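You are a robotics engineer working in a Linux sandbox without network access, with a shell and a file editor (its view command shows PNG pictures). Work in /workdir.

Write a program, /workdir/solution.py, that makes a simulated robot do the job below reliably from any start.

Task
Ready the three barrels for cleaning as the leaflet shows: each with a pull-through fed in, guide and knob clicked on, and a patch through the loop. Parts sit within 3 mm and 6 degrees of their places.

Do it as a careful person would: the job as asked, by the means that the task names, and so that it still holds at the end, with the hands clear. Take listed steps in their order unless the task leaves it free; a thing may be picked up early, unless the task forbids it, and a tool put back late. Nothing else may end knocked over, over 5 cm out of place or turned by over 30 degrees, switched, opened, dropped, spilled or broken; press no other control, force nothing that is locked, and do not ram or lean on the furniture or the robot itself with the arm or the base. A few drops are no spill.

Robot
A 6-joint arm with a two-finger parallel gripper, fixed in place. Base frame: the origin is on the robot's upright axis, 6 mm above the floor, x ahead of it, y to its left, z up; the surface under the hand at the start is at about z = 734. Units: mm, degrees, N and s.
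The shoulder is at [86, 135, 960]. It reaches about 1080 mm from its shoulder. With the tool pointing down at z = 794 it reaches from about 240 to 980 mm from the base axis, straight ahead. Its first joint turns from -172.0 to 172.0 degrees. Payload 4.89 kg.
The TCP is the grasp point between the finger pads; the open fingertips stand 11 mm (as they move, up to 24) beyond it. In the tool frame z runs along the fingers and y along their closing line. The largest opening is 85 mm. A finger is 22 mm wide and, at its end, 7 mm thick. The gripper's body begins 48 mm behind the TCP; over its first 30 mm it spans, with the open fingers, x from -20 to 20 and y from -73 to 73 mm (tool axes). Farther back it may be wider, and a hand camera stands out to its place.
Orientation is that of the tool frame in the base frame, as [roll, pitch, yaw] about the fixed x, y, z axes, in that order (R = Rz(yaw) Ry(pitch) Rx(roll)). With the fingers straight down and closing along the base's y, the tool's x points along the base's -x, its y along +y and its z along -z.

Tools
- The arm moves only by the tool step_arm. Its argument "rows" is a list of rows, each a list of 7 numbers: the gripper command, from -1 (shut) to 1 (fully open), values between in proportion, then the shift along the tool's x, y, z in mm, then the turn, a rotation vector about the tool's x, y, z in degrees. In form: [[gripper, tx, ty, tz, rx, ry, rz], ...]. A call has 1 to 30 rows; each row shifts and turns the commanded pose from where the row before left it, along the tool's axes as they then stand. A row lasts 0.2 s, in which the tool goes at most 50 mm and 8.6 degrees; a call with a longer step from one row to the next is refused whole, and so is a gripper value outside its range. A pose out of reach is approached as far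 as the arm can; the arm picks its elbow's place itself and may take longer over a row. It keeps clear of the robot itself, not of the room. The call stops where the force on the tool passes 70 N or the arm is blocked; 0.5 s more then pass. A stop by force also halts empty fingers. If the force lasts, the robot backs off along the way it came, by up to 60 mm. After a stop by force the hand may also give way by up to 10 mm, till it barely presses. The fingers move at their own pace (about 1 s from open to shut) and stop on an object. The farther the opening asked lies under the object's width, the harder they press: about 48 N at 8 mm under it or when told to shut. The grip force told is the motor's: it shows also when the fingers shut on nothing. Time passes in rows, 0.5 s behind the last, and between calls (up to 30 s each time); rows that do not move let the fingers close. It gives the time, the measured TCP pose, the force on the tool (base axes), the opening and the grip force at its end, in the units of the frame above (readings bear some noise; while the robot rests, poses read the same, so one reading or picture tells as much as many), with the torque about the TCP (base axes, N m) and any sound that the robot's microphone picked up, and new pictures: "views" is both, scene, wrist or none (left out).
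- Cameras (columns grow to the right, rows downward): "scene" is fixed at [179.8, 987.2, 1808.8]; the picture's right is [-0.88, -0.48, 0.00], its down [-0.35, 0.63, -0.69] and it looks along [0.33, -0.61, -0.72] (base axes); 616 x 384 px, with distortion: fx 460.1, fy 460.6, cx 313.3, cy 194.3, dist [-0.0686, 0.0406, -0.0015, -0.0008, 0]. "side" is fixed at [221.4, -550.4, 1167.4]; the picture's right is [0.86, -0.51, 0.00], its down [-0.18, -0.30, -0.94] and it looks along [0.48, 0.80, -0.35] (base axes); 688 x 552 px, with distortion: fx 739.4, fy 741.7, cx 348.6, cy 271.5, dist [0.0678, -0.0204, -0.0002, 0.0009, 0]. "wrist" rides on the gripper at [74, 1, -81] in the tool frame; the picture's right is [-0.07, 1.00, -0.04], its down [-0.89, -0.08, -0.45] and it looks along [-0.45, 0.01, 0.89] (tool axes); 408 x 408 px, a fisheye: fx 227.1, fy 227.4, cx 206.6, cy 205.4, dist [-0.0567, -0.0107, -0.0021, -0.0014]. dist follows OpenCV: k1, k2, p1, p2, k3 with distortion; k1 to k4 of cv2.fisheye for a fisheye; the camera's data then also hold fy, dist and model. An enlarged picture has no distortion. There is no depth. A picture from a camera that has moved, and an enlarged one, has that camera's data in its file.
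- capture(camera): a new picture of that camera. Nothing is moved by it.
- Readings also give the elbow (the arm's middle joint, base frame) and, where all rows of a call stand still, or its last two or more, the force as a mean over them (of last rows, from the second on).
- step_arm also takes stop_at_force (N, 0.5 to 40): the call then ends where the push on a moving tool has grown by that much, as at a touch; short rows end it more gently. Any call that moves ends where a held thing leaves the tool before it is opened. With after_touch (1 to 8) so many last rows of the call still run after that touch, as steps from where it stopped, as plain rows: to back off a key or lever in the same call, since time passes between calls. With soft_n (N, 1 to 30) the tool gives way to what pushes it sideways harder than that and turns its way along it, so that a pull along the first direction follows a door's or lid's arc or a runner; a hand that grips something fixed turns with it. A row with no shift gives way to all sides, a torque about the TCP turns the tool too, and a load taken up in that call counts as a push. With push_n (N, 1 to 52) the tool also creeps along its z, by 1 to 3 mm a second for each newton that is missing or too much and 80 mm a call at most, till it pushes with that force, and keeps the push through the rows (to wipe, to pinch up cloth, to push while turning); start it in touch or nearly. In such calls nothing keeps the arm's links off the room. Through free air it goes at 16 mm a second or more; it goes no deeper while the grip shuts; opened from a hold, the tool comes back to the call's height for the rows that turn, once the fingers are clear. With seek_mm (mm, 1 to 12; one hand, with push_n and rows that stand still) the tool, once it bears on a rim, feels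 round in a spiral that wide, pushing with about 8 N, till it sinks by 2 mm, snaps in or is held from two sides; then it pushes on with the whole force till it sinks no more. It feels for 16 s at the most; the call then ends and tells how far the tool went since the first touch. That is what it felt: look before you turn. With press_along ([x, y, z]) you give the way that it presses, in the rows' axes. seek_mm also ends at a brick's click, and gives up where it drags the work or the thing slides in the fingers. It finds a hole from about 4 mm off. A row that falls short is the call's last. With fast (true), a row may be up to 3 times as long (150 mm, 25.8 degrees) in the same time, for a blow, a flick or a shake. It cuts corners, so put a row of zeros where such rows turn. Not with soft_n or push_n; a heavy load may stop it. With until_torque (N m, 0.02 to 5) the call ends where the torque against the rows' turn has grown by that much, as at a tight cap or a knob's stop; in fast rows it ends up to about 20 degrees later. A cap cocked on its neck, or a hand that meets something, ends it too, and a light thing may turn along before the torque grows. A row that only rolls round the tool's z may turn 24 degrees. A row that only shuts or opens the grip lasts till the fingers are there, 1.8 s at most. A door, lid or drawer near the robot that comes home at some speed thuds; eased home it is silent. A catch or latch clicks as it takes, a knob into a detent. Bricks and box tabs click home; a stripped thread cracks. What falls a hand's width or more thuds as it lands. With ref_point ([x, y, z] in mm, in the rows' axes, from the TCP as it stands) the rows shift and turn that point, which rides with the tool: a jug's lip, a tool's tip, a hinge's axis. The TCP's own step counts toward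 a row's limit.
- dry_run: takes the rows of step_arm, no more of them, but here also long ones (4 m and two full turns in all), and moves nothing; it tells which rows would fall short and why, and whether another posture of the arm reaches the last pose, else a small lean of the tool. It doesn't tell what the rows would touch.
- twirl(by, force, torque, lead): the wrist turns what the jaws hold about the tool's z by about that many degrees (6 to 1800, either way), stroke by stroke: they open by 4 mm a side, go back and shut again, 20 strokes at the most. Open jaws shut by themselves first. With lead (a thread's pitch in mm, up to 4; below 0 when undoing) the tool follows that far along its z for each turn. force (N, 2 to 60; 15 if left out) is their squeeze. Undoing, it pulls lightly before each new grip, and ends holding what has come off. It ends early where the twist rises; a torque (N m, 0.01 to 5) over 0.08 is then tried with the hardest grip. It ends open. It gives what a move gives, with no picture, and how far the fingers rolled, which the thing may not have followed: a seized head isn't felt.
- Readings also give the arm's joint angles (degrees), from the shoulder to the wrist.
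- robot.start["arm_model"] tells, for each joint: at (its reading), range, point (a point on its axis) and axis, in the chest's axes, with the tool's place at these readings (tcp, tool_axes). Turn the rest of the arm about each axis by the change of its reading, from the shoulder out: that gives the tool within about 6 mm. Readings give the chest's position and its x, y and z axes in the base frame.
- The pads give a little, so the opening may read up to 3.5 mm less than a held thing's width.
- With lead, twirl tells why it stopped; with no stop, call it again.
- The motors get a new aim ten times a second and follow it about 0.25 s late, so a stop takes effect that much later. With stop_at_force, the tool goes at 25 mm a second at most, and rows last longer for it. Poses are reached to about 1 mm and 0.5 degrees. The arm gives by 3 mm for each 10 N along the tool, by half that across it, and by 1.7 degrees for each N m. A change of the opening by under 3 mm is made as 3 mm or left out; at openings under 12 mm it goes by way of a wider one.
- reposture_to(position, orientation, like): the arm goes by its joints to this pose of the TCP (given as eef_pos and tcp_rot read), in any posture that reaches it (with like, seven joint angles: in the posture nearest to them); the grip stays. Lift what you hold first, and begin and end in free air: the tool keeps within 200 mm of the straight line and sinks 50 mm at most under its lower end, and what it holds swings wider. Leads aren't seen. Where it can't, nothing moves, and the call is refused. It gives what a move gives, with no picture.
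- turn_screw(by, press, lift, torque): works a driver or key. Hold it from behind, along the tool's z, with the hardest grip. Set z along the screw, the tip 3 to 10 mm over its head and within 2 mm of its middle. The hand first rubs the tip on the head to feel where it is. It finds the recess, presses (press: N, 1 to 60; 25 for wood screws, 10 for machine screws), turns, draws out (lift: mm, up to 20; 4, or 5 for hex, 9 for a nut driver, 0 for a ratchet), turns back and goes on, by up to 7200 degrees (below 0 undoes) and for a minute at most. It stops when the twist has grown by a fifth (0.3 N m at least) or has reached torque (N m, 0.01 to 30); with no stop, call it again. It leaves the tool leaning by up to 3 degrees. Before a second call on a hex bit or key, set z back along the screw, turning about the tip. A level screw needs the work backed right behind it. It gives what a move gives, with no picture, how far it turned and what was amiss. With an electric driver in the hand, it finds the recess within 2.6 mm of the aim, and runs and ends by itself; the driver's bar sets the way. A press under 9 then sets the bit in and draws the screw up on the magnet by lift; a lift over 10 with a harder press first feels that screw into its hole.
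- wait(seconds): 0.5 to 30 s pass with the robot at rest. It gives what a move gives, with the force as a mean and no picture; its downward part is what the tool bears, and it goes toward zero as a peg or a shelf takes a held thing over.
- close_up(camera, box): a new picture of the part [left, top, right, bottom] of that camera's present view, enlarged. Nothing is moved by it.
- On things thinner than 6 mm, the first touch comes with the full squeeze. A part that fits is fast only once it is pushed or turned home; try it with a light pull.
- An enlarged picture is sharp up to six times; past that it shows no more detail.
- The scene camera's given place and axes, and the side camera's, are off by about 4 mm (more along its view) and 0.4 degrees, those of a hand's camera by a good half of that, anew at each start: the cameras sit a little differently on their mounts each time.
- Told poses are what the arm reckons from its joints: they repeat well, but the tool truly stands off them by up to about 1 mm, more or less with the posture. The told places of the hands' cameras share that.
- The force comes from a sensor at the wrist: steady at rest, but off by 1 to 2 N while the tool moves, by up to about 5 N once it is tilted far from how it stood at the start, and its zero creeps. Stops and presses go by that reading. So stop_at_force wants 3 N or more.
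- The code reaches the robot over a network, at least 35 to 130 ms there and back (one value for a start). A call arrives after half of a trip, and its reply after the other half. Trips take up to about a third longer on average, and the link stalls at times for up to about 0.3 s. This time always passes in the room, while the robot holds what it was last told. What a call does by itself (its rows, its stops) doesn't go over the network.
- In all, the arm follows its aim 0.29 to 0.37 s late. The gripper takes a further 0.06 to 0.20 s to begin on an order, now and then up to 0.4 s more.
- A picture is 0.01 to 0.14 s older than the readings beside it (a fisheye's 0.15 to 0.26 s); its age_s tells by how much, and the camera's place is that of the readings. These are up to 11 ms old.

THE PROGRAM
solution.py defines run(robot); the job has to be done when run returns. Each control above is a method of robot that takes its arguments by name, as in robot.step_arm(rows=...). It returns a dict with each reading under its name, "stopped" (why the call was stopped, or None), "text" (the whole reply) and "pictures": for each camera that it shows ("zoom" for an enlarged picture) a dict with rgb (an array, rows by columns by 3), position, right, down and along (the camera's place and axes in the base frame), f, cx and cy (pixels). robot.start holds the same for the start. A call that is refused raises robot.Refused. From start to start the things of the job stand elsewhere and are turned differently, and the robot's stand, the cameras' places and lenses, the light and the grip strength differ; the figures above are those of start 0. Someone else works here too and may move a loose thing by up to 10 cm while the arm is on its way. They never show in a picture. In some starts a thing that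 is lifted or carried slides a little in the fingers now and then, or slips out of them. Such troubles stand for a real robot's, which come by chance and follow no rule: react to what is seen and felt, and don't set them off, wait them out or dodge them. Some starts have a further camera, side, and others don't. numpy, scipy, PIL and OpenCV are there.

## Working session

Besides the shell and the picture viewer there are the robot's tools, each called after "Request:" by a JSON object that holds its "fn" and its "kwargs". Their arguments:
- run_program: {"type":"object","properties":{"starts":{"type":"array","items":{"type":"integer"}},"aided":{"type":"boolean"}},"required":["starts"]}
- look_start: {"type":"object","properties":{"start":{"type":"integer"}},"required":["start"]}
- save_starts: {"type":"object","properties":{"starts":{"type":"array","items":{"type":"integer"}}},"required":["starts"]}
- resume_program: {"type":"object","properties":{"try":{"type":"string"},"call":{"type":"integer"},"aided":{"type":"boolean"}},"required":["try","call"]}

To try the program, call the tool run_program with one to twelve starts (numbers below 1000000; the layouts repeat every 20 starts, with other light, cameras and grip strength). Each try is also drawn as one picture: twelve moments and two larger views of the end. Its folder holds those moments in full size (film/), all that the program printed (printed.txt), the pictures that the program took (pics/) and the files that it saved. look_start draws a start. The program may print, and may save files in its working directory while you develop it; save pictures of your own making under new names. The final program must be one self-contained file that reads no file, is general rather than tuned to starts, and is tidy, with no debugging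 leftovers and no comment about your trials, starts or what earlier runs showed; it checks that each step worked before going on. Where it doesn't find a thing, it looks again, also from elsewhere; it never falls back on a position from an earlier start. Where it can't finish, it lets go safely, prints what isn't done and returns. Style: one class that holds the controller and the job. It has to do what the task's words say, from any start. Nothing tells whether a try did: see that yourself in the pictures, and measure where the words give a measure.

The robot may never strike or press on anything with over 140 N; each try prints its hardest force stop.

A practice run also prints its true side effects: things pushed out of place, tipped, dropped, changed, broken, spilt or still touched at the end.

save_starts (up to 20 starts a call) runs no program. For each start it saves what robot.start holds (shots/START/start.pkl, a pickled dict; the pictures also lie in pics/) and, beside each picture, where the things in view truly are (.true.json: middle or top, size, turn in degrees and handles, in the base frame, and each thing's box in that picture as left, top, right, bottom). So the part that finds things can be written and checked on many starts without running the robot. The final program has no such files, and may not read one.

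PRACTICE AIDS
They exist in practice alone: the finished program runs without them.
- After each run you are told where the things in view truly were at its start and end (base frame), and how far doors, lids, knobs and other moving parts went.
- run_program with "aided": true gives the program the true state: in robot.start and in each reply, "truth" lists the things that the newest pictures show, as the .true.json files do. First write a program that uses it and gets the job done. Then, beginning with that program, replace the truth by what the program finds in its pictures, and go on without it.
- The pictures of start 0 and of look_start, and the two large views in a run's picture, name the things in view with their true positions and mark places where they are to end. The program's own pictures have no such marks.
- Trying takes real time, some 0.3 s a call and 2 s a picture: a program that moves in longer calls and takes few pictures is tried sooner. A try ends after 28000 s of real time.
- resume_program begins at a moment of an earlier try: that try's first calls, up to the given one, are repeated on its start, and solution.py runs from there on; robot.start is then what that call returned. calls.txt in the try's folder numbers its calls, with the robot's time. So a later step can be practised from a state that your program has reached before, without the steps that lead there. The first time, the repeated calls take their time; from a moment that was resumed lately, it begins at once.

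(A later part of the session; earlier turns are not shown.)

```bash
cd /workdir && md5sum solution.py solution_066_clean.py.txt && ls && wc -l src/* solution.py && cat lev.py
```

```text
ea3688365418df4fd2990591b1e451a2  solution.py
ea3688365418df4fd2990591b1e451a2  solution_066_clean.py.txt
__pycache__
base.py
c1.py
c10.py
c11.py
c2.py
c3.py
c4.py
c5.py
c6.py
c7.py
c8.py
c9.py
cal.pkl
calib.py
chk2.py
det.py
dev.py
dims.py
e.py
e1.py
ed.py
end_062.txt
end_065.txt
end_069.txt
idx.py
lev.py
mk.sh
mont.py
off.py
pics
replay.py
rev.py
runs
shots
solution.py
solution_062_clean.py.txt
solution_066_clean.py.txt
src
src_046_backup
src_051_backup
src_058_backup
src_062_backup
src_066_backup
start0
t.py
t1.py
t2.py
tools.py
v
x.py
x0.npy
   231 src/a_geom.py
   141 src/b_vision.py
   166 src/c_search.py
    88 src/d_arm.py
  1079 src/e_job.py
  1705 solution.py
  3410 total
def true_rod(s,lane):
    c=apply(s.goal(ROD,lane),(18*s.scale,0,0))
    t=min([t for t in DEV.truth if t['name']=='pull-through'],key=lambda t:norm(c-t['centre']))
    return t['foot_top_z'][1]-t['foot_top_z'][0],round((t['yaw']-heading_of(s.stand.pose[:3,0]))%180-90,1)
def main(robot):
    s=Dev(Spy(robot)); s.get_bearings(); lane=s.lanes()[0]; rng=np.random.default_rng(int(s.stand.pose[0,3])); D=[]
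    def do(kind):
        for _ in range(5):
            s.tries[kind,lane]+=1
            if s.attempt(s.install,kind,lane): return
            s.attempt(s.free_hand)
        raise Mishap('no')
    def see():
        rod=s.placed[ROD,lane]; piece=cropped(rod,rod.shape.edges[:,0]>CRIMP_X-1); c=pose(X*145*s.scale); best=None
        v=s.look(points_of(changed(piece,pose=s.goal(ROD,lane))),8)
        for r0 in (-22,0,22):
            base=rolled(s.goal(ROD,lane),r0)
            f=lambda by: changed(piece,pose=base@c@pose(by[:3],turn(by[3:6]))@inv(c))
            by,m=fit(lambda by:[(f(by),v)],(1.5,1,.3,10,.5,1.5))
            if best is None or m>best[0]: best=(m,f(by).pose)
        rod.pose=best[1]; E=inv(c)@s.error_of(ROD,lane)@c
        return np.array([(roll_of(E)+90)%180-90,*E[:3,3],heading_of(E[:3,0]),*true_rod(s,lane)])
    def trials(n,tag):
        crimp = pose((LOOP_X * s.scale - 11, 0, 18), DOWN)
        for k in range(n):
            if k%10==0:
                s.check_lane(lane, CUP_X - 10, about_axis(s.goal(ROD, lane), crimp)[:3, :3], ROD_OPENING)
                goal=s.goal(ROD,lane); side=np.sign((goal[:3,3]-SHOULDER)@goal[:3,1])
                s.descend(about_axis(goal,crimp)); now=see()
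            before=now; g=side*np.clip(22.5+side*now[0],0,38)
            P=np.array([rng.uniform(-1.2,1.2),rng.uniform(-1.2,.6),rng.uniform(-4,4)])
            s.settle(about_axis(rolled(goal@pose(X*now[1]),g),crimp)); s.move(rest=2); f0,m0=s.force,np.array(DEV.last['moment']); s.set_fingers(0); T0=inv(goal)@s.tool@inv(crimp)
            s.settle(rolled(goal@pose((0,P[0]*side,P[1])),side*(22.5+P[2]))@crimp); s.move(rest=2); T=inv(goal)@s.tool@inv(crimp)
            F,M=(s.force-f0)@goal[:3,:3],(DEV.last['moment']-m0)@goal[:3,:3]
            held=see(); s.set_fingers(ROD_OPENING); now=aslant=see(); late=now
            if abs(now[0])<12:
                s.move(about_axis(goal,crimp),rest=2); now=see(); s.robot.wait(seconds=20); late=see()
            D.append(dict(tag=tag,before=before,P=P,T0=T0,T=T,F=F,M=M,held=held,aslant=aslant,after=now,late=late)); pickle.dump(D,open('D.pkl','wb'))
            log('TRY',tag,'%.0f'%before[0],P,'held',held,'F',F,'after',aslant[:1],now,late[[0,5,6]]); now=late
        s.move(about_axis(goal,crimp)); s.move(s.tool@pose(-Z*30),step=15)
    for kind in list(PARTS)[:3]: do(kind)
    trials(12,'bare'); s.centre_loop(lane,0); do('knob'); trials(50,'knob'); s.withdraw()
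```

```bash
cd /workdir && cat src/e_job.py
```

```text
# ---------------------------------------------------------------- the job

BORE = pose((0, 0, 44.7), turn(Y * -0.5))
# For each part, in the leaflet's order: where along its axis and from which sides it may be gripped, how far the
# fingertips go past that point, its width there, the opening that holds it, its place in its lane, and the likely
# errors (shift, swing) of a rough pose from the search, for a part as it is laid out and for one that has been upset.
PARTS = {
    'barrel': Record(
        grips=(25, 0, -25, -42), sides=(0,), depth=6, width=14, squeeze=0, place=BORE @ pose((-17.1, 0, 0)),
        doubt=((5, 1.5, 2), (1.5, 0.5, 1.5)), upset=((6, 5, 4), (12, 2, 3))),
    'guide': Record(
        grips=(1,), sides=(0, 180), depth=4.8, width=22.5, squeeze=0, place=BORE @ pose((86.3, 0, 0)),
        doubt=(2.5, (0, 1, 8)), upset=(4, (0, 12, 15))),
    'pull-through': Record(
        grips=(-35, -12, 12), sides=(180,), depth=6, width=3, squeeze=0, place=BORE @ pose((-9.5, 0, -1)),
        doubt=((5, 1, 1.5), (20, 0.2, 0.6)), upset=((8, 3, 4), (25, 1.5, 1))),
    'knob': Record(
        grips=(0,), sides=(0,), depth=4.8, width=22.5, squeeze=0, place=BORE @ pose((-150, 0, -1)),
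        doubt=(2.5, (0, 1, 8)), upset=(4, (0, 12, 15))),
    'patch': Record(
        grips=(17,), sides=(0, 180), depth=6, width=9, squeeze=5.5, place=pose((CUP_X, 0, 45.3), UPRIGHT),
        doubt=(3, (0, 2, 2)), upset=(4, (0, 12, 12))),
}
ROUGH_TABLE, RACK_TOP = 734, 9
MOST_TRIES = 14
WORK_LOW, WORK_HIGH = (400, -360), (1060, 830)
SURE_MATCH, GOOD_MATCH, FAIR_MATCH = 0.68, 0.52, 0.42
NUDGES = 0.9 * np.array([(0, 0), (0, 1), (0, -1), (1, 0), (-1, 0), (0, 2), (0, -2)])
ROD, ROD_OPENING = 'pull-through', 15
FINGER_ROOM = 8.6
WEAVE = ((-11, 0.2, -1.4), (-3, 0.2, 1.7), (3, -0.4, -0.6))
# How a barrel can rest aslant in the mouth of a pocket: its roll, and the offset and height of its axis there.
CRADLES = ((45, 6.9, 46.5), (60, 6.7, 45.4), (90, 4, 46.3), (120, 4, 50))


class Mishap(Exception):
    """A step went wrong; a new attempt may mend it."""


def holds_of(part, anyhow):
    """The ways to hold a part, but for the roll about its axis.

    To be moved anyhow, it may be held gently anywhere along its length, and a short one also askew or by its ends.
    """
    spec, half = PARTS[part.kind], -part.shape.low[0] - 1
    grips, sides = ((0, *np.linspace(-half, half, 10) * 0.93), (0, 180)) if anyhow else (spec.grips, spec.sides)
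    width, length = spec.width * part.scale, 2 * half * part.scale
    for grip, side, pitch in product(grips, sides, PITCHES):
        yield Record(at=pose(X * grip * part.scale, turn(Y * pitch) @ turn(Z * side) @ DOWN), skew=0,
                     width=width, squeeze=max(spec.squeeze, anyhow * (width - 4)), depth=spec.depth,
                     cost=min(abs(grip - grips[0]) / 2, 20 + abs(grip) / 20))
    for aside, side, pitch in product((0, 8, -8), range(0, 360, 30), (0, 12, -12) if anyhow and half < 30 else ()):
        straight, skew = np.abs(heading(side)[:2])
        if side % 180:
            yield Record(at=pose(axes=turn(Y * pitch) @ turn(Z * side) @ DOWN) @ pose(X * aside), skew=skew,
                         width=skew * length + straight * width, squeeze=(width if side % 90 else length) - 4,
                         depth=spec.depth - 4 * skew ** 6, cost=abs(aside) / 2 + 30 * straight ** 0.3)


class Job:
    def __init__(self, robot):
        self.robot = robot
        self.read(robot.start)
        self.opening = 85
        self.lens = robot.start['pictures']['wrist']
        self.mount = inv(self.tool) @ camera_of(self.lens)
        self.stand = None
        self.leaflets = []
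        self.white = np.zeros(3)
        self.survey_shifts = cycle((0, 0, -60, 30))
        self.first_views = None
        self.false_sightings = []
        self.loose = []
        self.placed = {}
        self.done = set()
        self.laid_out = []
        self.held = None
        self.step = None
        self.tries = Counter()
        self.clicked = set()
        self.shaken = False

    # ------------------------------------------------------------ what is known

    @property
    def scale(self):
        return self.stand.scale

    @property
    def table(self):
        return self.stand.pose[2, 3] if self.stand else ROUGH_TABLE

    @property
    def snapped(self):
        return self.step in self.clicked

    def on_stand(self, *point):
        return apply(frame_of(self.stand), point)

    def over_stand(self, points, margin):
        return clearance([self.stand], points * (1, 1, 0) + Z * (self.table + 1)).min() < margin

    def lanes(self):
        """The lanes in the order of work: the farthest first, so that the hand need not reach over finished ones."""
        return sorted(LANES, key=lambda lane: -norm(self.on_stand(0, lane, 0) - SHOULDER))

    def carried(self, tool):
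        return changed(self.held, pose=tool @ self.held.in_hand)

    def parts(self):
        return self.loose + list(self.placed.values())

    def things(self):
        return ([self.stand] if self.stand else []) + self.parts()

    def nominal(self, kind, lane):
        place = PARTS[kind].place
        return self.stand.pose @ pose((place[:3, 3] + Y * lane) * self.scale, place[:3, :3])

    def goal(self, kind, lane):
        """A part's place. What lines up with a bore follows the barrel, which has some play in the stand."""
        if kind in ('barrel', 'patch'):
            return self.nominal(kind, lane)
        return self.placed['barrel', lane].pose @ inv(self.nominal('barrel', lane)) @ self.nominal(kind, lane)

    def bore(self, lane, x):
        """The frame on the axis of a lane's barrel, at the stand's x."""
        return self.placed['barrel', lane].pose @ pose(X * (x - PARTS['barrel'].place[0, 3]) * self.scale)

    def error_of(self, kind, lane):
        """A placed part's pose in the frame of its goal."""
        return inv(self.goal(kind, lane)) @ self.placed[kind, lane].pose

    # ------------------------------------------------------------ moving

    def read(self, reply):
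        self.tool = pose(reply['eef_pos'], Rotation.from_euler('xyz', reply['tcp_rot'], degrees=True).as_matrix())
        self.width = reply['grip_width']
        self.gripping = self.width > 1.2 and reply['grip_force'] > 1
        self.force = np.array(reply.get('mean force', reply['force']))

    def move(self, *goals, step=40, rest=0, touch=None):
        """Through the goals, from the measured pose. Tells whether a touch of that many newtons ended it early."""
        poses = [self.tool]
        for goal in goals:
            poses += path(poses[-1], goal, step)
        poses += poses[-1:] * rest
        steps = [inv(before) @ after for before, after in zip(poses, poses[1:])]
        rows = np.array([[self.opening / 42.5 - 1, *by[:3, 3], *turn_vector(by[:3, :3])] for by in steps]).tolist()
        for first in range(0, len(rows), 30):
            reply = self.robot.step_arm(rows=rows[first:first + 30], **({'stop_at_force': touch} if touch else {}))
            self.read(reply)
            if any(sound in reply['text'] for sound in ('snap', 'click')):
                self.clicked.add(self.step)
            if reply['stopped']:
                if touch and 'force' in reply['stopped']:
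                    return True
                raise Mishap(reply['stopped'])
        return False

    def settle(self, goal):
        """To the goal, making up for what the joints' friction leaves undone."""
        for _ in range(3):
            self.move(goal, step=15, rest=1)
            if norm(self.tool[:3, 3] - goal[:3, 3]) < 0.5:
                break

    def set_fingers(self, opening):
        self.opening = opening
        self.move(rest=3)

    def press(self, force, limit):
        """Creep along the fingers, no farther than the limit, till they bear with that force. Tells whether they do."""
        self.move(rest=3)
        start, free = self.tool, self.force
        for _ in range(20):
            missing = force - (free - self.force) @ start[:3, 2]
            if missing < 0.6 or (inv(start) @ self.tool)[2, 3] > limit:
                break
            self.move(self.tool @ pose(Z * np.clip(0.4 * missing, 0.6, 1)), rest=3)
        return missing < 0.6

    def lifted(self, tool):
        """The pose, raised so far that the hand and what it holds pass over everything."""
        moving = [hand(tool, self.opening)] + ([self.carried(tool)] if self.held else [])
        lowest = min(points_of(part)[:, 2].min() for part in moving)
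        highest = max([points_of(other)[:, 2].max() for other in self.things()] + [self.table + 65])
        return shifted(tool, Z * max(highest + 14 - lowest, 0))

    def travel(self, goal, opening=None):
        """Up, across, and to the goal or to the lowest safe place over it."""
        up = self.lifted(self.tool)
        if up[2, 3] > self.tool[2, 3] + 3:
            self.move(up, step=25)
        if opening is not None:
            self.opening = opening
        self.move(self.lifted(goal), rest=2 if self.held or abs(self.width - self.opening) < 3 else 5)

    def descend(self, tool, spare=0):
        """Bring the open fingers to a pose along their own line, or till they touch with that much to spare."""
        free = self.force
        if not self.move(tool @ pose(-Z * 40), tool, step=8, touch=8):
            self.settle(tool @ pose(-Z * 1.5 * ((free - self.force) @ tool[:3, 2] > 4)))
        elif (inv(self.tool) @ tool)[2, 3] < spare:
            self.move(self.tool @ pose(-Z * 2))
        else:
            self.move(tool @ pose(-Z * 45), step=15)
            raise Mishap('the fingers met something on their way')

    # ------------------------------------------------------------ seeing

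    def look(self, points, margin):
        """An enlarged picture of the points and about that many millimetres around them."""
        lens, local = self.lens, apply(inv(self.tool @ self.mount), np.reshape(points, (-1, 3)))
        off_axis = np.arccos(unit(local)[:, 2:])
        radius = lens['f'] * off_axis * np.polyval([*lens['dist'][::-1], 1], off_axis ** 2)
        pixels = (lens['cx'], lens['cy']) + radius * unit(local[:, :2])
        half = np.ptp(pixels, axis=0).max() / 2 + lens['f'] * np.arctan(margin / norm(local, axis=1).mean())
        half, middle = int(np.clip(half, 30, 125)), (pixels.min(0) + pixels.max(0)) / 2
        column, row = np.clip(middle, half, np.array(lens['rgb'].shape[1::-1]) - half).astype(int).tolist()
        reply = self.robot.close_up(camera='wrist', box=[column - half, row - half, column + half, row + half])
        blockers = [hand(self.tool, self.width), *self.things()] + ([self.carried(self.tool)] if self.held else [])
        return view_of(reply['pictures']['zoom'], self.tool @ self.mount, blockers)

    def look_along(self, part):
        """Enlarged pictures of those stretches of a part that are before the camera."""
        low, high = part.shape.low[0], part.shape.high[0]
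        count = int((high - low) / 110) + 1
        centres = apply(frame_of(part), np.outer(low + (np.arange(count) + 0.5) * (high - low) / count, X))
        return [self.look(centre, (high - low) / count / 2 + 15) for centre in centres
                if angle(apply(inv(self.tool @ self.mount), centre), Z) < 44]

    def face(self, point, azimuth, tilt, distance):
        """Bring the camera to look at a point from that side, tilted so far from overhead."""
        axes = turn(Z * azimuth) @ DOWN
        eye = point + distance * turn(Z * azimuth) @ turn(Y * tilt) @ Z
        self.travel(within_reach(pose(eye - axes @ self.mount[:3, 3], axes), point), None if self.held else 85)

    def overview(self, x, y):
        point = np.array([x, y, self.table])
        self.face(point, 180, 11, 420)
        return self.look(point, 190)

    def survey(self):
        """Pictures of the whole work area, each time from other places."""
        shift = next(self.survey_shifts)
        across = np.arange(-170, 650, 195) + shift
        return [self.overview(x, y) for x, row in ((620 + shift, across), (840 + shift, across[::-1])) for y in row]

    def find_stand(self):
        for _ in range(3):
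            views = self.survey()
            for rough in search('stand', views, self.white, WORK_LOW, WORK_HIGH, self.table, 1, 3):
                rough.pose = shifted(rough.pose, -Z * PLATE_TOP)
                stand = best_fit([changed(way, scale=scale) for way in either_way(rough) for scale in (0.93, 1.03)],
                                 showing(views, rough), 6, (0, 0, 3), 0.04)
                if stand.match > GOOD_MATCH:
                    self.stand = stand
                    return views
        raise Mishap('the stand is not to be seen')

    def calibrate(self):
        """Measure how the camera sits on the hand, the stand's place and scale, and the colour of the light."""
        views, yaw = [], heading_of(self.stand.pose[:3, 0])
        inward = yaw + 90 * np.sign((SHOULDER - self.stand.pose[:3, 3]) @ self.stand.pose[:3, 1])
        for x, azimuth in ((95, yaw), (-20, inward), (95, yaw + 180)):
            self.face(self.on_stand(x, 0, 25), azimuth, 20, 210)
            views.append(self.look(self.on_stand(x, 0, 25), 85))

        def stand_at(by):
            return changed(self.stand, pose=self.stand.pose @ pose(by[:3], turn(Z * by[3])), scale=self.scale + by[4])

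        def mount_at(by):
            return pose(self.mount[:3, 3] + (by[5], by[6], 0), self.mount[:3, :3] @ turn(by[7:10]))

        by, match = fit(lambda by: [(stand_at(by), view)
                                    for view in wobbled(views, by[10:], inv(self.mount) @ mount_at(by))],
                        [3, 3, 4, 0.7, 0.012, 3, 3, 0.3, 0.3, 0.3, *[0.04] * 6])
        self.stand, self.mount = stand_at(by), mount_at(by)
        self.set_fingers(30)
        view = changed(self.look(apply(self.tool, (11, 0, 6)), 33), blockers=[])
        marks = best_fit([pads(self.tool @ pose(Z * z), self.width) for z in range(-8, 9, 2)], [view], (0.2, 0.3, 2), 0)
        if min(match, marks.match) < SURE_MATCH:
            raise Mishap('the camera could not be calibrated')
        depth = (inv(self.tool) @ marks.pose)[2, 3]
        self.mount, self.stand.pose = shifted(self.mount, -Z * depth), shifted(self.stand.pose, Z * depth)
        view = self.look(self.on_stand(POCKET_X, 0, 36), 75)
        rims = [self.on_stand(POCKET_X + x, lane + y, 36)
                for lane, x, y in product(LANES, range(-18, 19, 3), (-13, 13))]
        grey = np.median(sample(view.tone, project(view, [rims]))[0], axis=0)
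        self.white = grey - grey.mean()

    def find_leaflet(self, views):
        """Look for the leaflet behind the stand, so that its drawings are not taken for parts."""
        def standing(x, y, yaw):
            axes = turn(Z * (yaw - 90)) @ turn(X * LEAFLET_SLOPE)
            return thing('leaflet', pose(self.stand.pose[:3, 3] + (x, y, 0), axes))

        def near(guess):
< truncated lines 302-785 >
..., lane)[0, 3] + 8
        if along < 20:
            return self.centre_loop(lane, 0)
        self.check_lane(lane, CUP_X - 20, pusher(0)[:3, :3], 0)
        self.travel(pusher(along))
        self.descend(pusher(along))
        for _ in range(9):
            before = self.stand.pose
            bound = self.move(pusher(max(along - 30, 0)), step=4, rest=1, touch=3.5)
            if not self.follow_stand(lane, CUP_X - 40):
                break
            along = (inv(self.tool) @ pusher(0))[0, 3]
            self.placed[ROD, lane].pose = self.goal(ROD, lane) @ pose(X * along)
            if along < 4:
                break
            if bound or norm((self.stand.pose - before)[:3, 3]) > 3:
                self.move(self.tool @ pose(-X * 4))
        self.move(self.tool @ pose(-X * 4), self.tool @ pose((-4, 0, -30)), step=10)
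        if along >= 4:
            raise Mishap('the pull-through sticks in the bore')
        self.centre_loop(lane, 0)

    def lose_rod(self, lane):
        """Have a pull-through that is not where it should be pushed in anew, from as far out as it can be."""
        self.placed[ROD, lane].pose = self.first_stroke(lane)
        raise Mishap('the loop is not over the cup')

    def centre_loop(self, lane, offset):
        """Take the pull-through by its crimp, and shift and roll it till its loop lies open over the cup.

        As far as the guide covers the crimp, the fingers take the loop instead.
        """
        crimp = pose((LOOP_X * self.scale - 11, 0, 18), DOWN)
        nearest = (FUNNEL_X - PARTS[ROD].place[0, 3] - LOOP_X) * self.scale + 22.8
        self.check_lane(lane, CUP_X - 10, about_axis(self.goal(ROD, lane), crimp)[:3, :3], ROD_OPENING)
        goal = self.goal(ROD, lane)
        towards_robot = 38 * np.sign((goal[:3, 3] - SHOULDER) @ goal[:3, 1])
        for attempt in range(8):
            if not (self.see_loop(lane, (-3, 1, 5)) or self.see_loop(lane, range(-27, 20, 4))):
                self.lose_rod(lane)
            error = self.error_of(ROD, lane)
            roll = (roll_of(error) + 90) % 180 - 90
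            if abs(error[0, 3] - offset) < 0.85 + 0.15 * attempt and abs(roll) < 35:
                return
            upright = inv(goal) @ about_axis(goal, crimp)
            covered = max(nearest - error[0, 3], 0)
            leans = (towards_robot, 0) if roll * towards_robot > 0 else (0, towards_robot)
            leans = leans if abs(roll) >= 35 and covered < 3 else (0, 0)
            here, there = (rolled(goal @ pose(X * (x + covered)), lean) @ upright
                           for x, lean in zip((error[0, 3], offset), leans))
            self.opening = opening = ROD_OPENING + min(covered, 14)
            if attempt == 0:
                self.descend(goal @ pose(X * (error[0, 3] + covered)) @ upright)
            self.settle(here)
            self.set_fingers(0)
            self.settle(there)
            self.set_fingers(opening)
            self.placed[ROD, lane].pose = goal @ pose(X * offset)
            self.move(goal @ pose(X * offset) @ upright, rest=2)
        raise Mishap('the loop does not stay over the cup')

    def hang_knob(self, lane):
        """Push the knob over the tip, weaving so that the tip meets the middle of the hole on the way.

        The pull-through gives way to the push, so the knob is then canted to draw it out again.
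        """
        self.check_lane(lane, MUZZLE_X, self.aim(self.goal('knob', lane))[:3, :3])
        if not self.see_tip(lane):
            self.lose_rod(lane)
        along, aside, _ = self.error_of(ROD, lane)[:3, 3]
        goal = self.goal('knob', lane) @ pose(Y * aside)
        grip = inv(goal) @ self.line_up(goal, -19)
        self.move(*(goal @ pose(X * along + point) @ grip for point in WEAVE), step=1, touch=4)
        for cant, height in ((7.5, -0.3), (9, 0.3), (10, 0)):
            self.move(goal @ pose((10 * self.scale, 0, height)) @ grip, step=1.5, rest=2, touch=4)
            canted = swung(shifted(grip, Z * 0.7), -Y * cant, X * 9) if not self.snapped else grip
            self.move(*(goal @ pose(X * x) @ canted for x in (9 * self.scale, -2)), step=1.5, rest=3)
            if self.see_neck(lane) > FINGER_ROOM - 2 and self.tip_depth(lane, self.carried(self.tool)) > KNOB_DEPTH - 4:
                return
            if cant == 9:
                self.move(goal @ pose(X * -19) @ grip, step=3, rest=2)
                if self.see_tip(lane):
                    raise Mishap('the tip does not go into the knob')

    def tip_depth(self, lane, knob):
        return (inv(self.placed[ROD, lane].pose) @ knob.pose)[0, 3] / self.scale + KNOB_HALF - TIP_X

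    def see_knob(self, lane):
        """Measure a hanging knob, and give how deep the tip sits in it. A poor sight is checked from two more sides."""
        on_tip = self.placed[ROD, lane].pose @ pose(X * (TIP_X - 4) * self.scale)
        level = changed(self.placed['knob', lane], pose=on_tip, sight=Z)
        drooping = changed(level, pose=on_tip @ pose((-4, 0, -3), turn(Y * -14)))
        knob = best_fit([level, drooping], [self.look(points_of(level), 12)], (2, 1.5, 0.5), (0, 4, 2))
        if knob.match < GOOD_MATCH:
            here, opening = self.tool, self.opening
            knob = self.inspect(level, FAIR_MATCH)
            self.travel(here, opening)
        if knob:
            self.placed['knob', lane] = knob
        if not knob or norm((knob.pose - on_tip)[:3, 3]) > 12:
            self.give_up_place('knob', lane)
        return self.tip_depth(lane, knob)

    def click_knob(self, lane):
        """Pinch the knob home: one fingertip bears on the rod behind its tip, the other is behind the knob."""
        side = np.sign((SHOULDER - self.stand.pose[:3, 3]) @ self.stand.pose[:3, 1])
        axes = turn(Y * -5) @ turn(Z * 90 * side) @ DOWN
        for force in (3, 3, 4.5, 4.5, 6, None):
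            over = about_axis(self.goal('knob', lane), pose(Z * 24, axes))
            self.check_lane(lane, MUZZLE_X - 10, over[:3, :3], 55)
            neck, depth = self.see_neck(lane), self.see_knob(lane)
            if self.snapped or (force is None and depth > KNOB_DEPTH - 0.7):
                self.centre_loop(lane, 0)
                return self.centre_knob(lane)
            if neck < FINGER_ROOM:
                self.centre_loop(lane, -2)
            elif force:
                gap = min((neck - 7) / 2, 1.5)
                opening = (NECK_X - TIP_X - depth + 2 * KNOB_HALF) * self.scale + gap + 2
                edge = pose((0, side * opening / 2, fingertip(opening)))
                on_rod = pose((NECK_X * self.scale + gap, 0, 1.5), axes)
                tool = about_axis(self.placed[ROD, lane].pose, on_rod @ inv(edge))
                self.set_fingers(opening)
                self.descend(tool @ pose(-Z * 3))
                if not self.press(force, 9):
                    raise Mishap('the finger does not find the pull-through')
                self.set_fingers(2 * KNOB_HALF * self.scale + 1.5)
                self.move(self.tool @ pose(-Z * 1.5))
                self.set_fingers(self.width + 4)
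                self.move(self.tool @ pose(-Z * 30), step=8)
        raise Mishap('the knob does not click on')

    def knob_aside(self, lane):
        """How far a clicked-on knob is seen to the side of its lane's middle."""
        place = self.nominal('knob', lane)
        knob = changed(self.placed['knob', lane], pose=place)
        knob = fitted(knob, [self.look(points_of(knob), 12)], (1.5, 1.5, 0.5), 0, 0, 0.02)
        return (inv(place) @ knob.pose)[1, 3] if knob.match > FAIR_MATCH else 0

    def centre_knob(self, lane):
        """Take up the sideways play of barrel and pull-through by narrowing the fingers about the knob."""
        width = PARTS['knob'].width * self.scale
        astride = pose(Z * (fingertip(width) - 6), DOWN)
        for allowed in (0.8, 1.1):
            self.check_lane(lane, MUZZLE_X, about_axis(self.nominal('knob', lane), astride)[:3, :3], width + 10)
            if abs(self.knob_aside(lane)) < allowed:
                return
            self.descend(about_axis(self.nominal('knob', lane), astride))
            self.set_fingers(width + 0.5)
            self.set_fingers(width + 10)
            self.move(self.tool @ pose(-Z * 30), step=15)

    def insert_patch(self, lane):
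        self.check_lane(lane, CUP_X - 20, self.aim(self.goal('patch', lane))[:3, :3])
        if not self.lower(self.goal('patch', lane), 36, 2 * NUDGES[:, ::-1]):
            raise Mishap('the patch does not go through the loop into the cup')

    def reopen(self, kind, lane):
        """Count a step as not done, along with those that follow it in its lane."""
        kinds = list(PARTS)
        self.done -= {(later, lane) for later in kinds[kinds.index(kind):]}

    def give_up_place(self, kind, lane):
        self.loose.append(changed(self.placed.pop((kind, lane)), sight=Z, rank=-1, bad_spots=()))
        raise Mishap(f'the {kind} is not at its place')

    def confirm(self, kind, lane):
        """See from two sides that a part sits at its place."""
        part = self.inspect(changed(self.placed[kind, lane], pose=self.goal(kind, lane), sight=Z), FAIR_MATCH)
        if part:
            self.placed[kind, lane] = part
        error = self.error_of(kind, lane)
        askew = norm(turn_vector(error[:3, :3])) if kind == 'barrel' else angle(error[:3, 0], X)
        if not part or norm(error[:3, 3]) > 3 or askew > 6:
            if part and self.snapped and norm(error[:3, 3]) < 12:
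                raise Mishap(f'the {kind} is on, but off its place')
            self.give_up_place(kind, lane)

    def review(self):
        """Look over the stand, and reopen each step whose part no longer shows at its place."""
        inward = heading_of(SHOULDER - self.stand.pose[:3, 3])
        self.check_lane(0, POCKET_X, turn(Z * inward) @ DOWN, 85)
        views = []
        for point in (self.on_stand(x, 0, 40) for x in (115, 0, -110)):
            self.face(point, inward, 24, 230)
            views.append(self.look(point, 85))
        for kind, lane in sorted(self.done):
            part = self.placed[kind, lane]
            seen = fitted(part, showing(views, part), (1.5, 1, 0.5), PARTS[kind].doubt[1])
            if seen.match < GOOD_MATCH or norm((seen.pose - part.pose)[:3, 3]) > 2.5:
                self.reopen(kind, lane)
        self.shaken = False

    # ------------------------------------------------------------ the whole

    def get_bearings(self):
        self.stand, self.loose, told = None, [], self.mount
        views = self.find_stand()
        self.calibrate()
        views = [changed(view, camera=view.camera @ inv(told) @ self.mount) for view in views]
        self.find_leaflet(views)
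        self.take_stock(PARTS, views)
        self.first_views, self.laid_out = views, list(self.loose)

    def clear_feed_line(self, lane):
        """Move any patch that stands in a pull-through's way to where the barrels have lain."""
        for patch in [part for part in self.loose if part.kind == 'patch']:
            x, y, z = apply(inv(frame_of(self.stand)), patch.pose[:3, 3])
            if 160 < x < 440 and abs(y - lane) < (38 if x < 215 else 26) and z > 20:
                self.loose = [part for part in self.loose if part is not patch]
                if patch := self.inspect(patch):
                    self.lay_open(patch)

    def install(self, kind, lane):
        """Fetch a part, put it in its lane and finish it there."""
        put, finish = {'barrel': (self.seat_barrel, None), 'guide': (self.click_guide, None),
                       ROD: (self.start_rod, self.feed_rod), 'knob': (self.hang_knob, self.click_knob),
                       'patch': (self.insert_patch, None)}[kind]
        self.step = kind, lane
        if self.step not in self.placed:
            if kind == ROD:
                self.clear_feed_line(lane)
            if kind == 'patch' or (kind == 'knob' and self.error_of(ROD, lane)[0, 3] > 2):
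                self.feed_rod(lane)
            if kind == 'patch':
                self.centre_knob(lane)
            self.fetch(kind, self.first_stroke(lane) if kind == ROD else self.goal(kind, lane))
            self.clicked.discard(self.step)
            put(lane)
            self.placed[kind, lane] = self.release()
        if finish:
            finish(lane)
        if kind != ROD:
            self.confirm(kind, lane)
        self.done.add((kind, lane))

    def free_hand(self):
        """Put a held part aside, or note that it has fallen; let go of anything else."""
        self.move(rest=3)
        if self.held and self.gripping:
            self.set_down(self.open_place(self.held) if self.astray(self.held) else self.held.pose)
        elif self.held:
            fallen = self.carried(self.tool)
            fallen.pose[2, 3] = self.held.pose[2, 3]
            self.loose.append(changed(fallen, sight=Z, rank=-1, bad_spots=()))
            self.shaken |= self.over_stand(points_of(fallen), 20)
            self.held = None
        elif self.gripping:
            self.set_fingers(min(self.width + 12, 85))

    def attempt(self, action, *arguments):
        """Do something, starting with a free hand. Tells whether it got done."""
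        try:
            if self.held or self.gripping:
                self.free_hand()
            action(*arguments)
            return True
        except (Mishap, self.robot.Refused) as mishap:
            self.report(mishap)
            return False

    def report(self, mishap):
        print(f'Mishap: {mishap}.')

    def withdraw(self):
        self.travel(within_reach(shifted(self.lifted(self.tool), Z * 100), self.tool[:3, 3]), 85)

    def next_step(self):
        """The first open step in the leaflet's order. A failing lane lets the others go first, then drops out."""
        steps = [step for step in product(PARTS, self.lanes()) if step not in self.done]
        hopeless = {lane for kind, lane in steps if self.tries[kind, lane] >= MOST_TRIES}
        return min((step for step in steps if step[1] not in hopeless), default=None,
                   key=lambda step: (list(PARTS).index(step[0]), self.tries[step] // 5))

    def assemble(self):
        while step := self.next_step():
            self.tries[step] += 1
            if not self.attempt(self.install, *step):
                self.attempt(self.free_hand)
            if self.shaken or self.tries[step] % 4 == 0 or not self.next_step():
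                self.attempt(self.review)

    def run(self):
        if any(self.attempt(self.get_bearings) for _ in range(3)):
            self.assemble()
        if not any(self.attempt(self.withdraw) for _ in range(3)):
            print('Not done: the hand is not clear.')
        for kind in PARTS:
            missing = sum((kind, lane) not in self.done for lane in LANES)
            if missing:
                print(f'Not done: {kind} in {missing} of the {len(LANES)} lanes.')


def run(robot):
    Job(robot).run()
```

```bash
cd /workdir && sed -n 560,790p src/e_job.py
```

```text
            if bite < 0.5 or (tool @ self.mount)[2, 3] < floor + 55:
                continue
            room = min(self.room(tool, opening), clearance(self.leaflets, points_of(hand(tool, opening))).min() + 4)
            cost += 4 * back + 4 * max(6 - room, 0) + 3 * (12 - gap)
            tips = fingertips(tool, opening)
            cost += sum(2 * max(20 - norm(tips - spot, axis=1).min(), 0) for spot in part.bad_spots)
            if room > 0.5 and not (best and cost > best.cost):
                if self.tool_for(goal, inv(tool) @ part.pose, hold.width, part.kind != 'barrel', 1) is not None:
                    best = changed(hold, cost=cost, on_part=inv(part.pose) @ tool,
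                                   opening=opening, back=back, bite=bite)
        return best

    def pick(self, part, grasp):
        """Take the part, with a last look from just over it, and lift it. Near the ground the fingers feel for that."""
        part.bad_spots += tuple(fingertips(part.pose @ grasp.on_part, grasp.opening))
        self.travel(part.pose @ grasp.on_part @ pose(-Z * 65), grasp.opening)
        views = self.look_along(part)
        if views and fitted(part, views, 1, (2, 0.5, 0.5)).match < FAIR_MATCH:
            raise Mishap(f'the {part.kind} has moved')
        part = fitted(part, views + part.views, 0.7, (part.kind == 'barrel', 0.3, 0.5))
        tool = part.pose @ grasp.on_part
        if grasp.back > 3:
            self.descend(tool @ pose(-Z * 2.5))
            if self.press(3, grasp.back):
                self.move(self.tool @ pose(Z * (fingertip(grasp.opening) - fingertip(grasp.width) - 1.3)))
        else:
            self.descend(tool, 3.5 - grasp.back)
        self.set_fingers(grasp.squeeze)
        if self.width > grasp.width + 1:
            self.set_fingers(grasp.opening)
            self.move(self.tool @ pose(-Z * 2), rest=2)
            self.set_fingers(grasp.squeeze)
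        if not (self.gripping and PARTS[part.kind].width * self.scale - 4 < self.width < grasp.width + 2):
            raise Mishap(f'the fingers missed the {part.kind}')
        self.held = changed(part, in_hand=inv(self.tool) @ part.pose, grip=grasp.at[0, 3], slid=False, bad_spots=())
        if not grasp.skew:
            in_hand = centred(self.held.in_hand, self.held.grip)
            still, pushed = (self.see_held(in_hand, *doubt) for doubt in (((0.5, 0.4), 0.25), ((4, 0.8), 4)))
            self.follow_held(pushed if pushed.match > still.match + 0.15 else still)
        way_out = self.way_out()
        self.move(*(shifted(self.tool, way_out + Z * rise) for rise in (2, 25)[not way_out.any():]), step=8)

    def way_out(self):
        """The least shift along the ground from where the hand and its part rise without lifting another part."""
        def room(shift):
            others = self.things() if shift.any() else self.parts()
            way = (shift + np.outer(range(6, 36, 4), Z))[:, None]
            return min([clearance(others, points_of(part) + way, 1).min() for part in moving] +
                       [clearance(moving, points_of(other) - way, 3).min() - 2 for other in others])

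        moving = self.carried(self.tool), hand(self.tool, self.width)
        shifts = [heading(degrees) * length for length in (3, 6, 10, 15) for degrees in range(0, 360, 45)]
        return 0 * X if room(0 * X) > 0 else max([0 * X] + shifts, key=room)

    def release(self):
        """Open the fingers a little, and draw them off the part."""
        part, self.held = self.carried(self.tool), None
        self.set_fingers(self.width + 12)
        self.move(self.tool @ pose(-Z * 30), step=15)
        return part

    def aim(self, goal):
        """The tool pose that brings the held part to the goal."""
        tool = self.tool_for(goal, self.held.in_hand, self.width, self.held.kind != 'barrel')
        if tool is None:
            raise Mishap(f'the {self.held.kind} cannot be put in place as it is held')
        return tool

    def lower(self, goal, over, nudges=NUDGES):
        """Lower the held part to its goal, feeling about where it lands too high. Tells whether it got there."""
        self.travel(self.aim(goal))
        self.check_held()
        self.move(shifted(self.aim(goal), Z * (over + 4)), step=8, rest=2, touch=6)
        for nudge in nudges:
            self.check_held()
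            tool = shifted(self.aim(goal), axes_along(np.cross(self.tool[:3, 1], Z))[:, :2] @ nudge)
            self.settle(shifted(tool, Z * over))
            if not self.move(shifted(tool, Z * 2), step=3, touch=6):
                self.move(shifted(self.tool, Z * (tool[2, 3] - self.tool[2, 3])), step=1, rest=2, touch=6)
            self.check_held(swing=0)
            if self.carried(self.tool).pose[2, 3] < goal[2, 3] + 3:
                return True
            self.move(shifted(self.tool, Z * (tool[2, 3] + over - self.tool[2, 3])), step=8)
        return False

    def set_down(self, place):
        """Leave the held part at a place off the stand, or else where it came from, lowering it till it bears."""
        tool = self.tool_for(place, self.held.in_hand, self.width, self.held.kind != 'barrel')
        if tool is None:
            tool = self.held.pose @ inv(self.held.in_hand)
        self.travel(tool)
        if not self.move(shifted(tool, Z * 8), step=8, touch=6):
            self.move(shifted(tool, -Z * 8), step=2, touch=5)
        self.loose.append(self.release())

    def astray(self, part):
        """Whether a part lies, or lay when it was taken, elsewhere than any was laid out."""
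        return all(norm((part.pose - other.pose)[:3, 3]) > 5 for other in self.laid_out)

    def vacant(self, kind, *offsets):
        """The nearest free pose of those so far along their axes from where parts of a kind were laid out."""
        spots = [part.pose @ pose(X * offset) for part in self.laid_out if part.kind == kind for offset in offsets]
        if not spots:
            raise Mishap('no free place is known')
        spots.sort(key=lambda spot: norm(spot[:3, 3] - SHOULDER))
        return max(spots, key=lambda spot: clearance(self.things(), spot[None, :3, 3], 18 if kind == ROD else 32)[0])

    def open_place(self, part):
        """Where a part is easy to grip: a long one on its own rack, a short one on the barrels', standing or lying."""
        if part.kind == 'barrel':
            return self.vacant('barrel', 0)
        if part.kind == ROD:
            place = self.vacant(ROD, 0)
        else:
            spot, standing = self.vacant('barrel', -20, 25), abs(part.pose[2, 0]) > 0.7
            height = self.table + RACK_TOP + (part.shape.high[0 if standing else 1] - 1) * self.scale
            place = pose((*spot[:2, 3], height), UPRIGHT if standing else axes_along(spot[:3, 0] * (1, 1, 0)))
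        return place if place[:3, 0] @ part.pose[:3, 0] > 0 else place @ pose(axes=turn(Z * 180))

    def lay_open(self, part):
        """Move a part into the open, by any grasp that there is room for."""
        place = self.open_place(part)
        grasp = self.plan_grasp(part, place, anyhow=part.kind != 'barrel')
        if not grasp and part.kind == 'barrel':
            return self.right_barrel(part)
        if not grasp:
            raise Mishap(f'the {part.kind} lies where it cannot be gripped')
        self.pick(part, grasp)
        self.held.rank = -1
        self.set_down(place)

    def right_barrel(self, barrel):
        """Rest a barrel aslant in the nearest pocket, where it lies on its side and one grip cannot turn it up."""
        lane, roll = self.lanes()[-1], abs(roll_of(barrel.pose))
        in_pocket = norm(barrel.pose[:3, 3] - self.goal('barrel', lane)[:3, 3]) < 15
        for (lean, offset, height), side in product(CRADLES, (1, -1)):
            block, fork = self.on_stand(POCKET_X, lane - side * offset, height), self.on_stand(FORK_X, lane, 44.2)
            rest = rolled(pose(block, axes_along(block - fork)), side * lean)
            rest = rest @ pose(X * (PARTS['barrel'].place[0, 3] - POCKET_X) * self.scale)
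            grasp = self.plan_grasp(barrel, rest) if lean < roll + (-8 if in_pocket else 50) else None
            if grasp:
                self.pick(barrel, grasp)
                self.check_lane(lane, POCKET_X, self.aim(rest)[:3, :3])
                if not self.lower(rest, 16):
                    break
                return self.loose.append(changed(self.release(), rank=-1))
        raise Mishap('the barrel cannot be turned up')

    def fetch(self, kind, goal):
        """Pick up a part of that kind in such a way that it can be put at the goal.

        One that lies awkwardly is laid better first; so is any, every other time, once a step has failed twice.
        """
        detour = self.tries[self.step] in range(3, MOST_TRIES, 2)
        for _ in range(5):
            part = self.find(kind)
            if kind == 'patch' and part.pose[2, 0] < 0:
                part.pose = part.pose @ pose(axes=turn(Z * 180))
            grasp = self.plan_grasp(part, goal)
            awkward = not grasp or grasp.bite < min(3.5, grasp.width - 2) or (detour and self.astray(part))
            detour = False
            try:
                if not awkward:
                    return self.pick(part, grasp)
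                self.lay_open(part)
            except Mishap:
                if not self.held:
                    self.loose.append(changed(part, rank=max(part.rank, 0) + 1))
                raise
        raise Mishap(f'the {kind} does not come to lie so that it can be gripped')

    def line_up(self, goal, offset):
        """Bring the held part to stand so far along its axis from the goal, and give the tool pose for the goal."""
        way = goal[:3, 0] * offset
        self.travel(shifted(self.aim(goal), way))
        self.check_held()
        if self.move(shifted(self.aim(goal), way + 4 * unit(way)), step=8, rest=2, touch=6):
            raise Mishap(f'the {self.held.kind} met something on the way down')
        self.check_held()
        tool = self.aim(goal)
        self.settle(shifted(tool, way))
        return tool

    # ------------------------------------------------------------ the leaflet's steps

    def seat_barrel(self, lane):
        self.check_lane(lane, POCKET_X, self.aim(self.goal('barrel', lane))[:3, :3])
        if not self.lower(self.goal('barrel', lane), 18):
            raise Mishap('the barrel does not go into its pocket')

    def click_guide(self, lane):
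        for force, beyond in ((6, 1.5), (12, 3), (20, 4)):
            self.check_lane(lane, 80, self.aim(self.goal('guide', lane))[:3, :3])
            goal = self.goal('guide', lane)
            tool, inward = self.line_up(goal, 15), -goal[:3, 0]
            self.move(shifted(tool, inward * beyond), step=1.5, rest=2, touch=force)
            if self.snapped or self.move(shifted(tool, -inward * 18), step=2, touch=4):
                return self.move(tool, step=1.5)
        raise Mishap('the guide does not click on')

    def first_stroke(self, lane):
        """Where a pull-through is when it has gone in so far that the fingers come to the guide."""
        return self.bore(lane, FUNNEL_X - PARTS[ROD].grips[0]) @ pose(X * 15)

    def start_rod(self, lane):
        self.check_lane(lane, 90, self.aim(self.first_stroke(lane))[:3, :3])
        tool = self.line_up(self.first_stroke(lane), (PARTS[ROD].grips[0] - TIP_X) * self.scale - 11)
        if self.held.slid:
            raise Mishap('the pull-through has slid in the fingers')
        start = self.tool
        if self.move(tool, step=5, touch=3.5) and norm((self.tool - tool)[:3, 3]) > 25:
            self.move(start, step=10)
            raise Mishap('the pull-through does not go into the bore')
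        self.follow_stand(lane, 75)

    def feed_rod(self, lane):
        """Push the pull-through home by the end of its loop, so that it finds its own way through the bore.

        It sags while it stands far out, so the fingers rise at first. Where it binds, they back off to free it.
        """
        def pusher(along):
            sag = 0.22 * max(along / self.scale - 115, 0)
            behind = pose((END_X * self.scale + 11 + along, 0, fingertip(0) - 7 - sag), turn(Z * 180) @ DOWN)
            return about_axis(self.goal(ROD, lane), behind)

        along = self.error_of(ROD, lane)[0, 3] + 8
        if along < 20:
            return self.centre_loop(lane, 0)
        self.check_lane(lane, CUP_X - 20, pusher(0)[:3, :3], 0)
        self.travel(pusher(along))
        self.descend(pusher(along))
```

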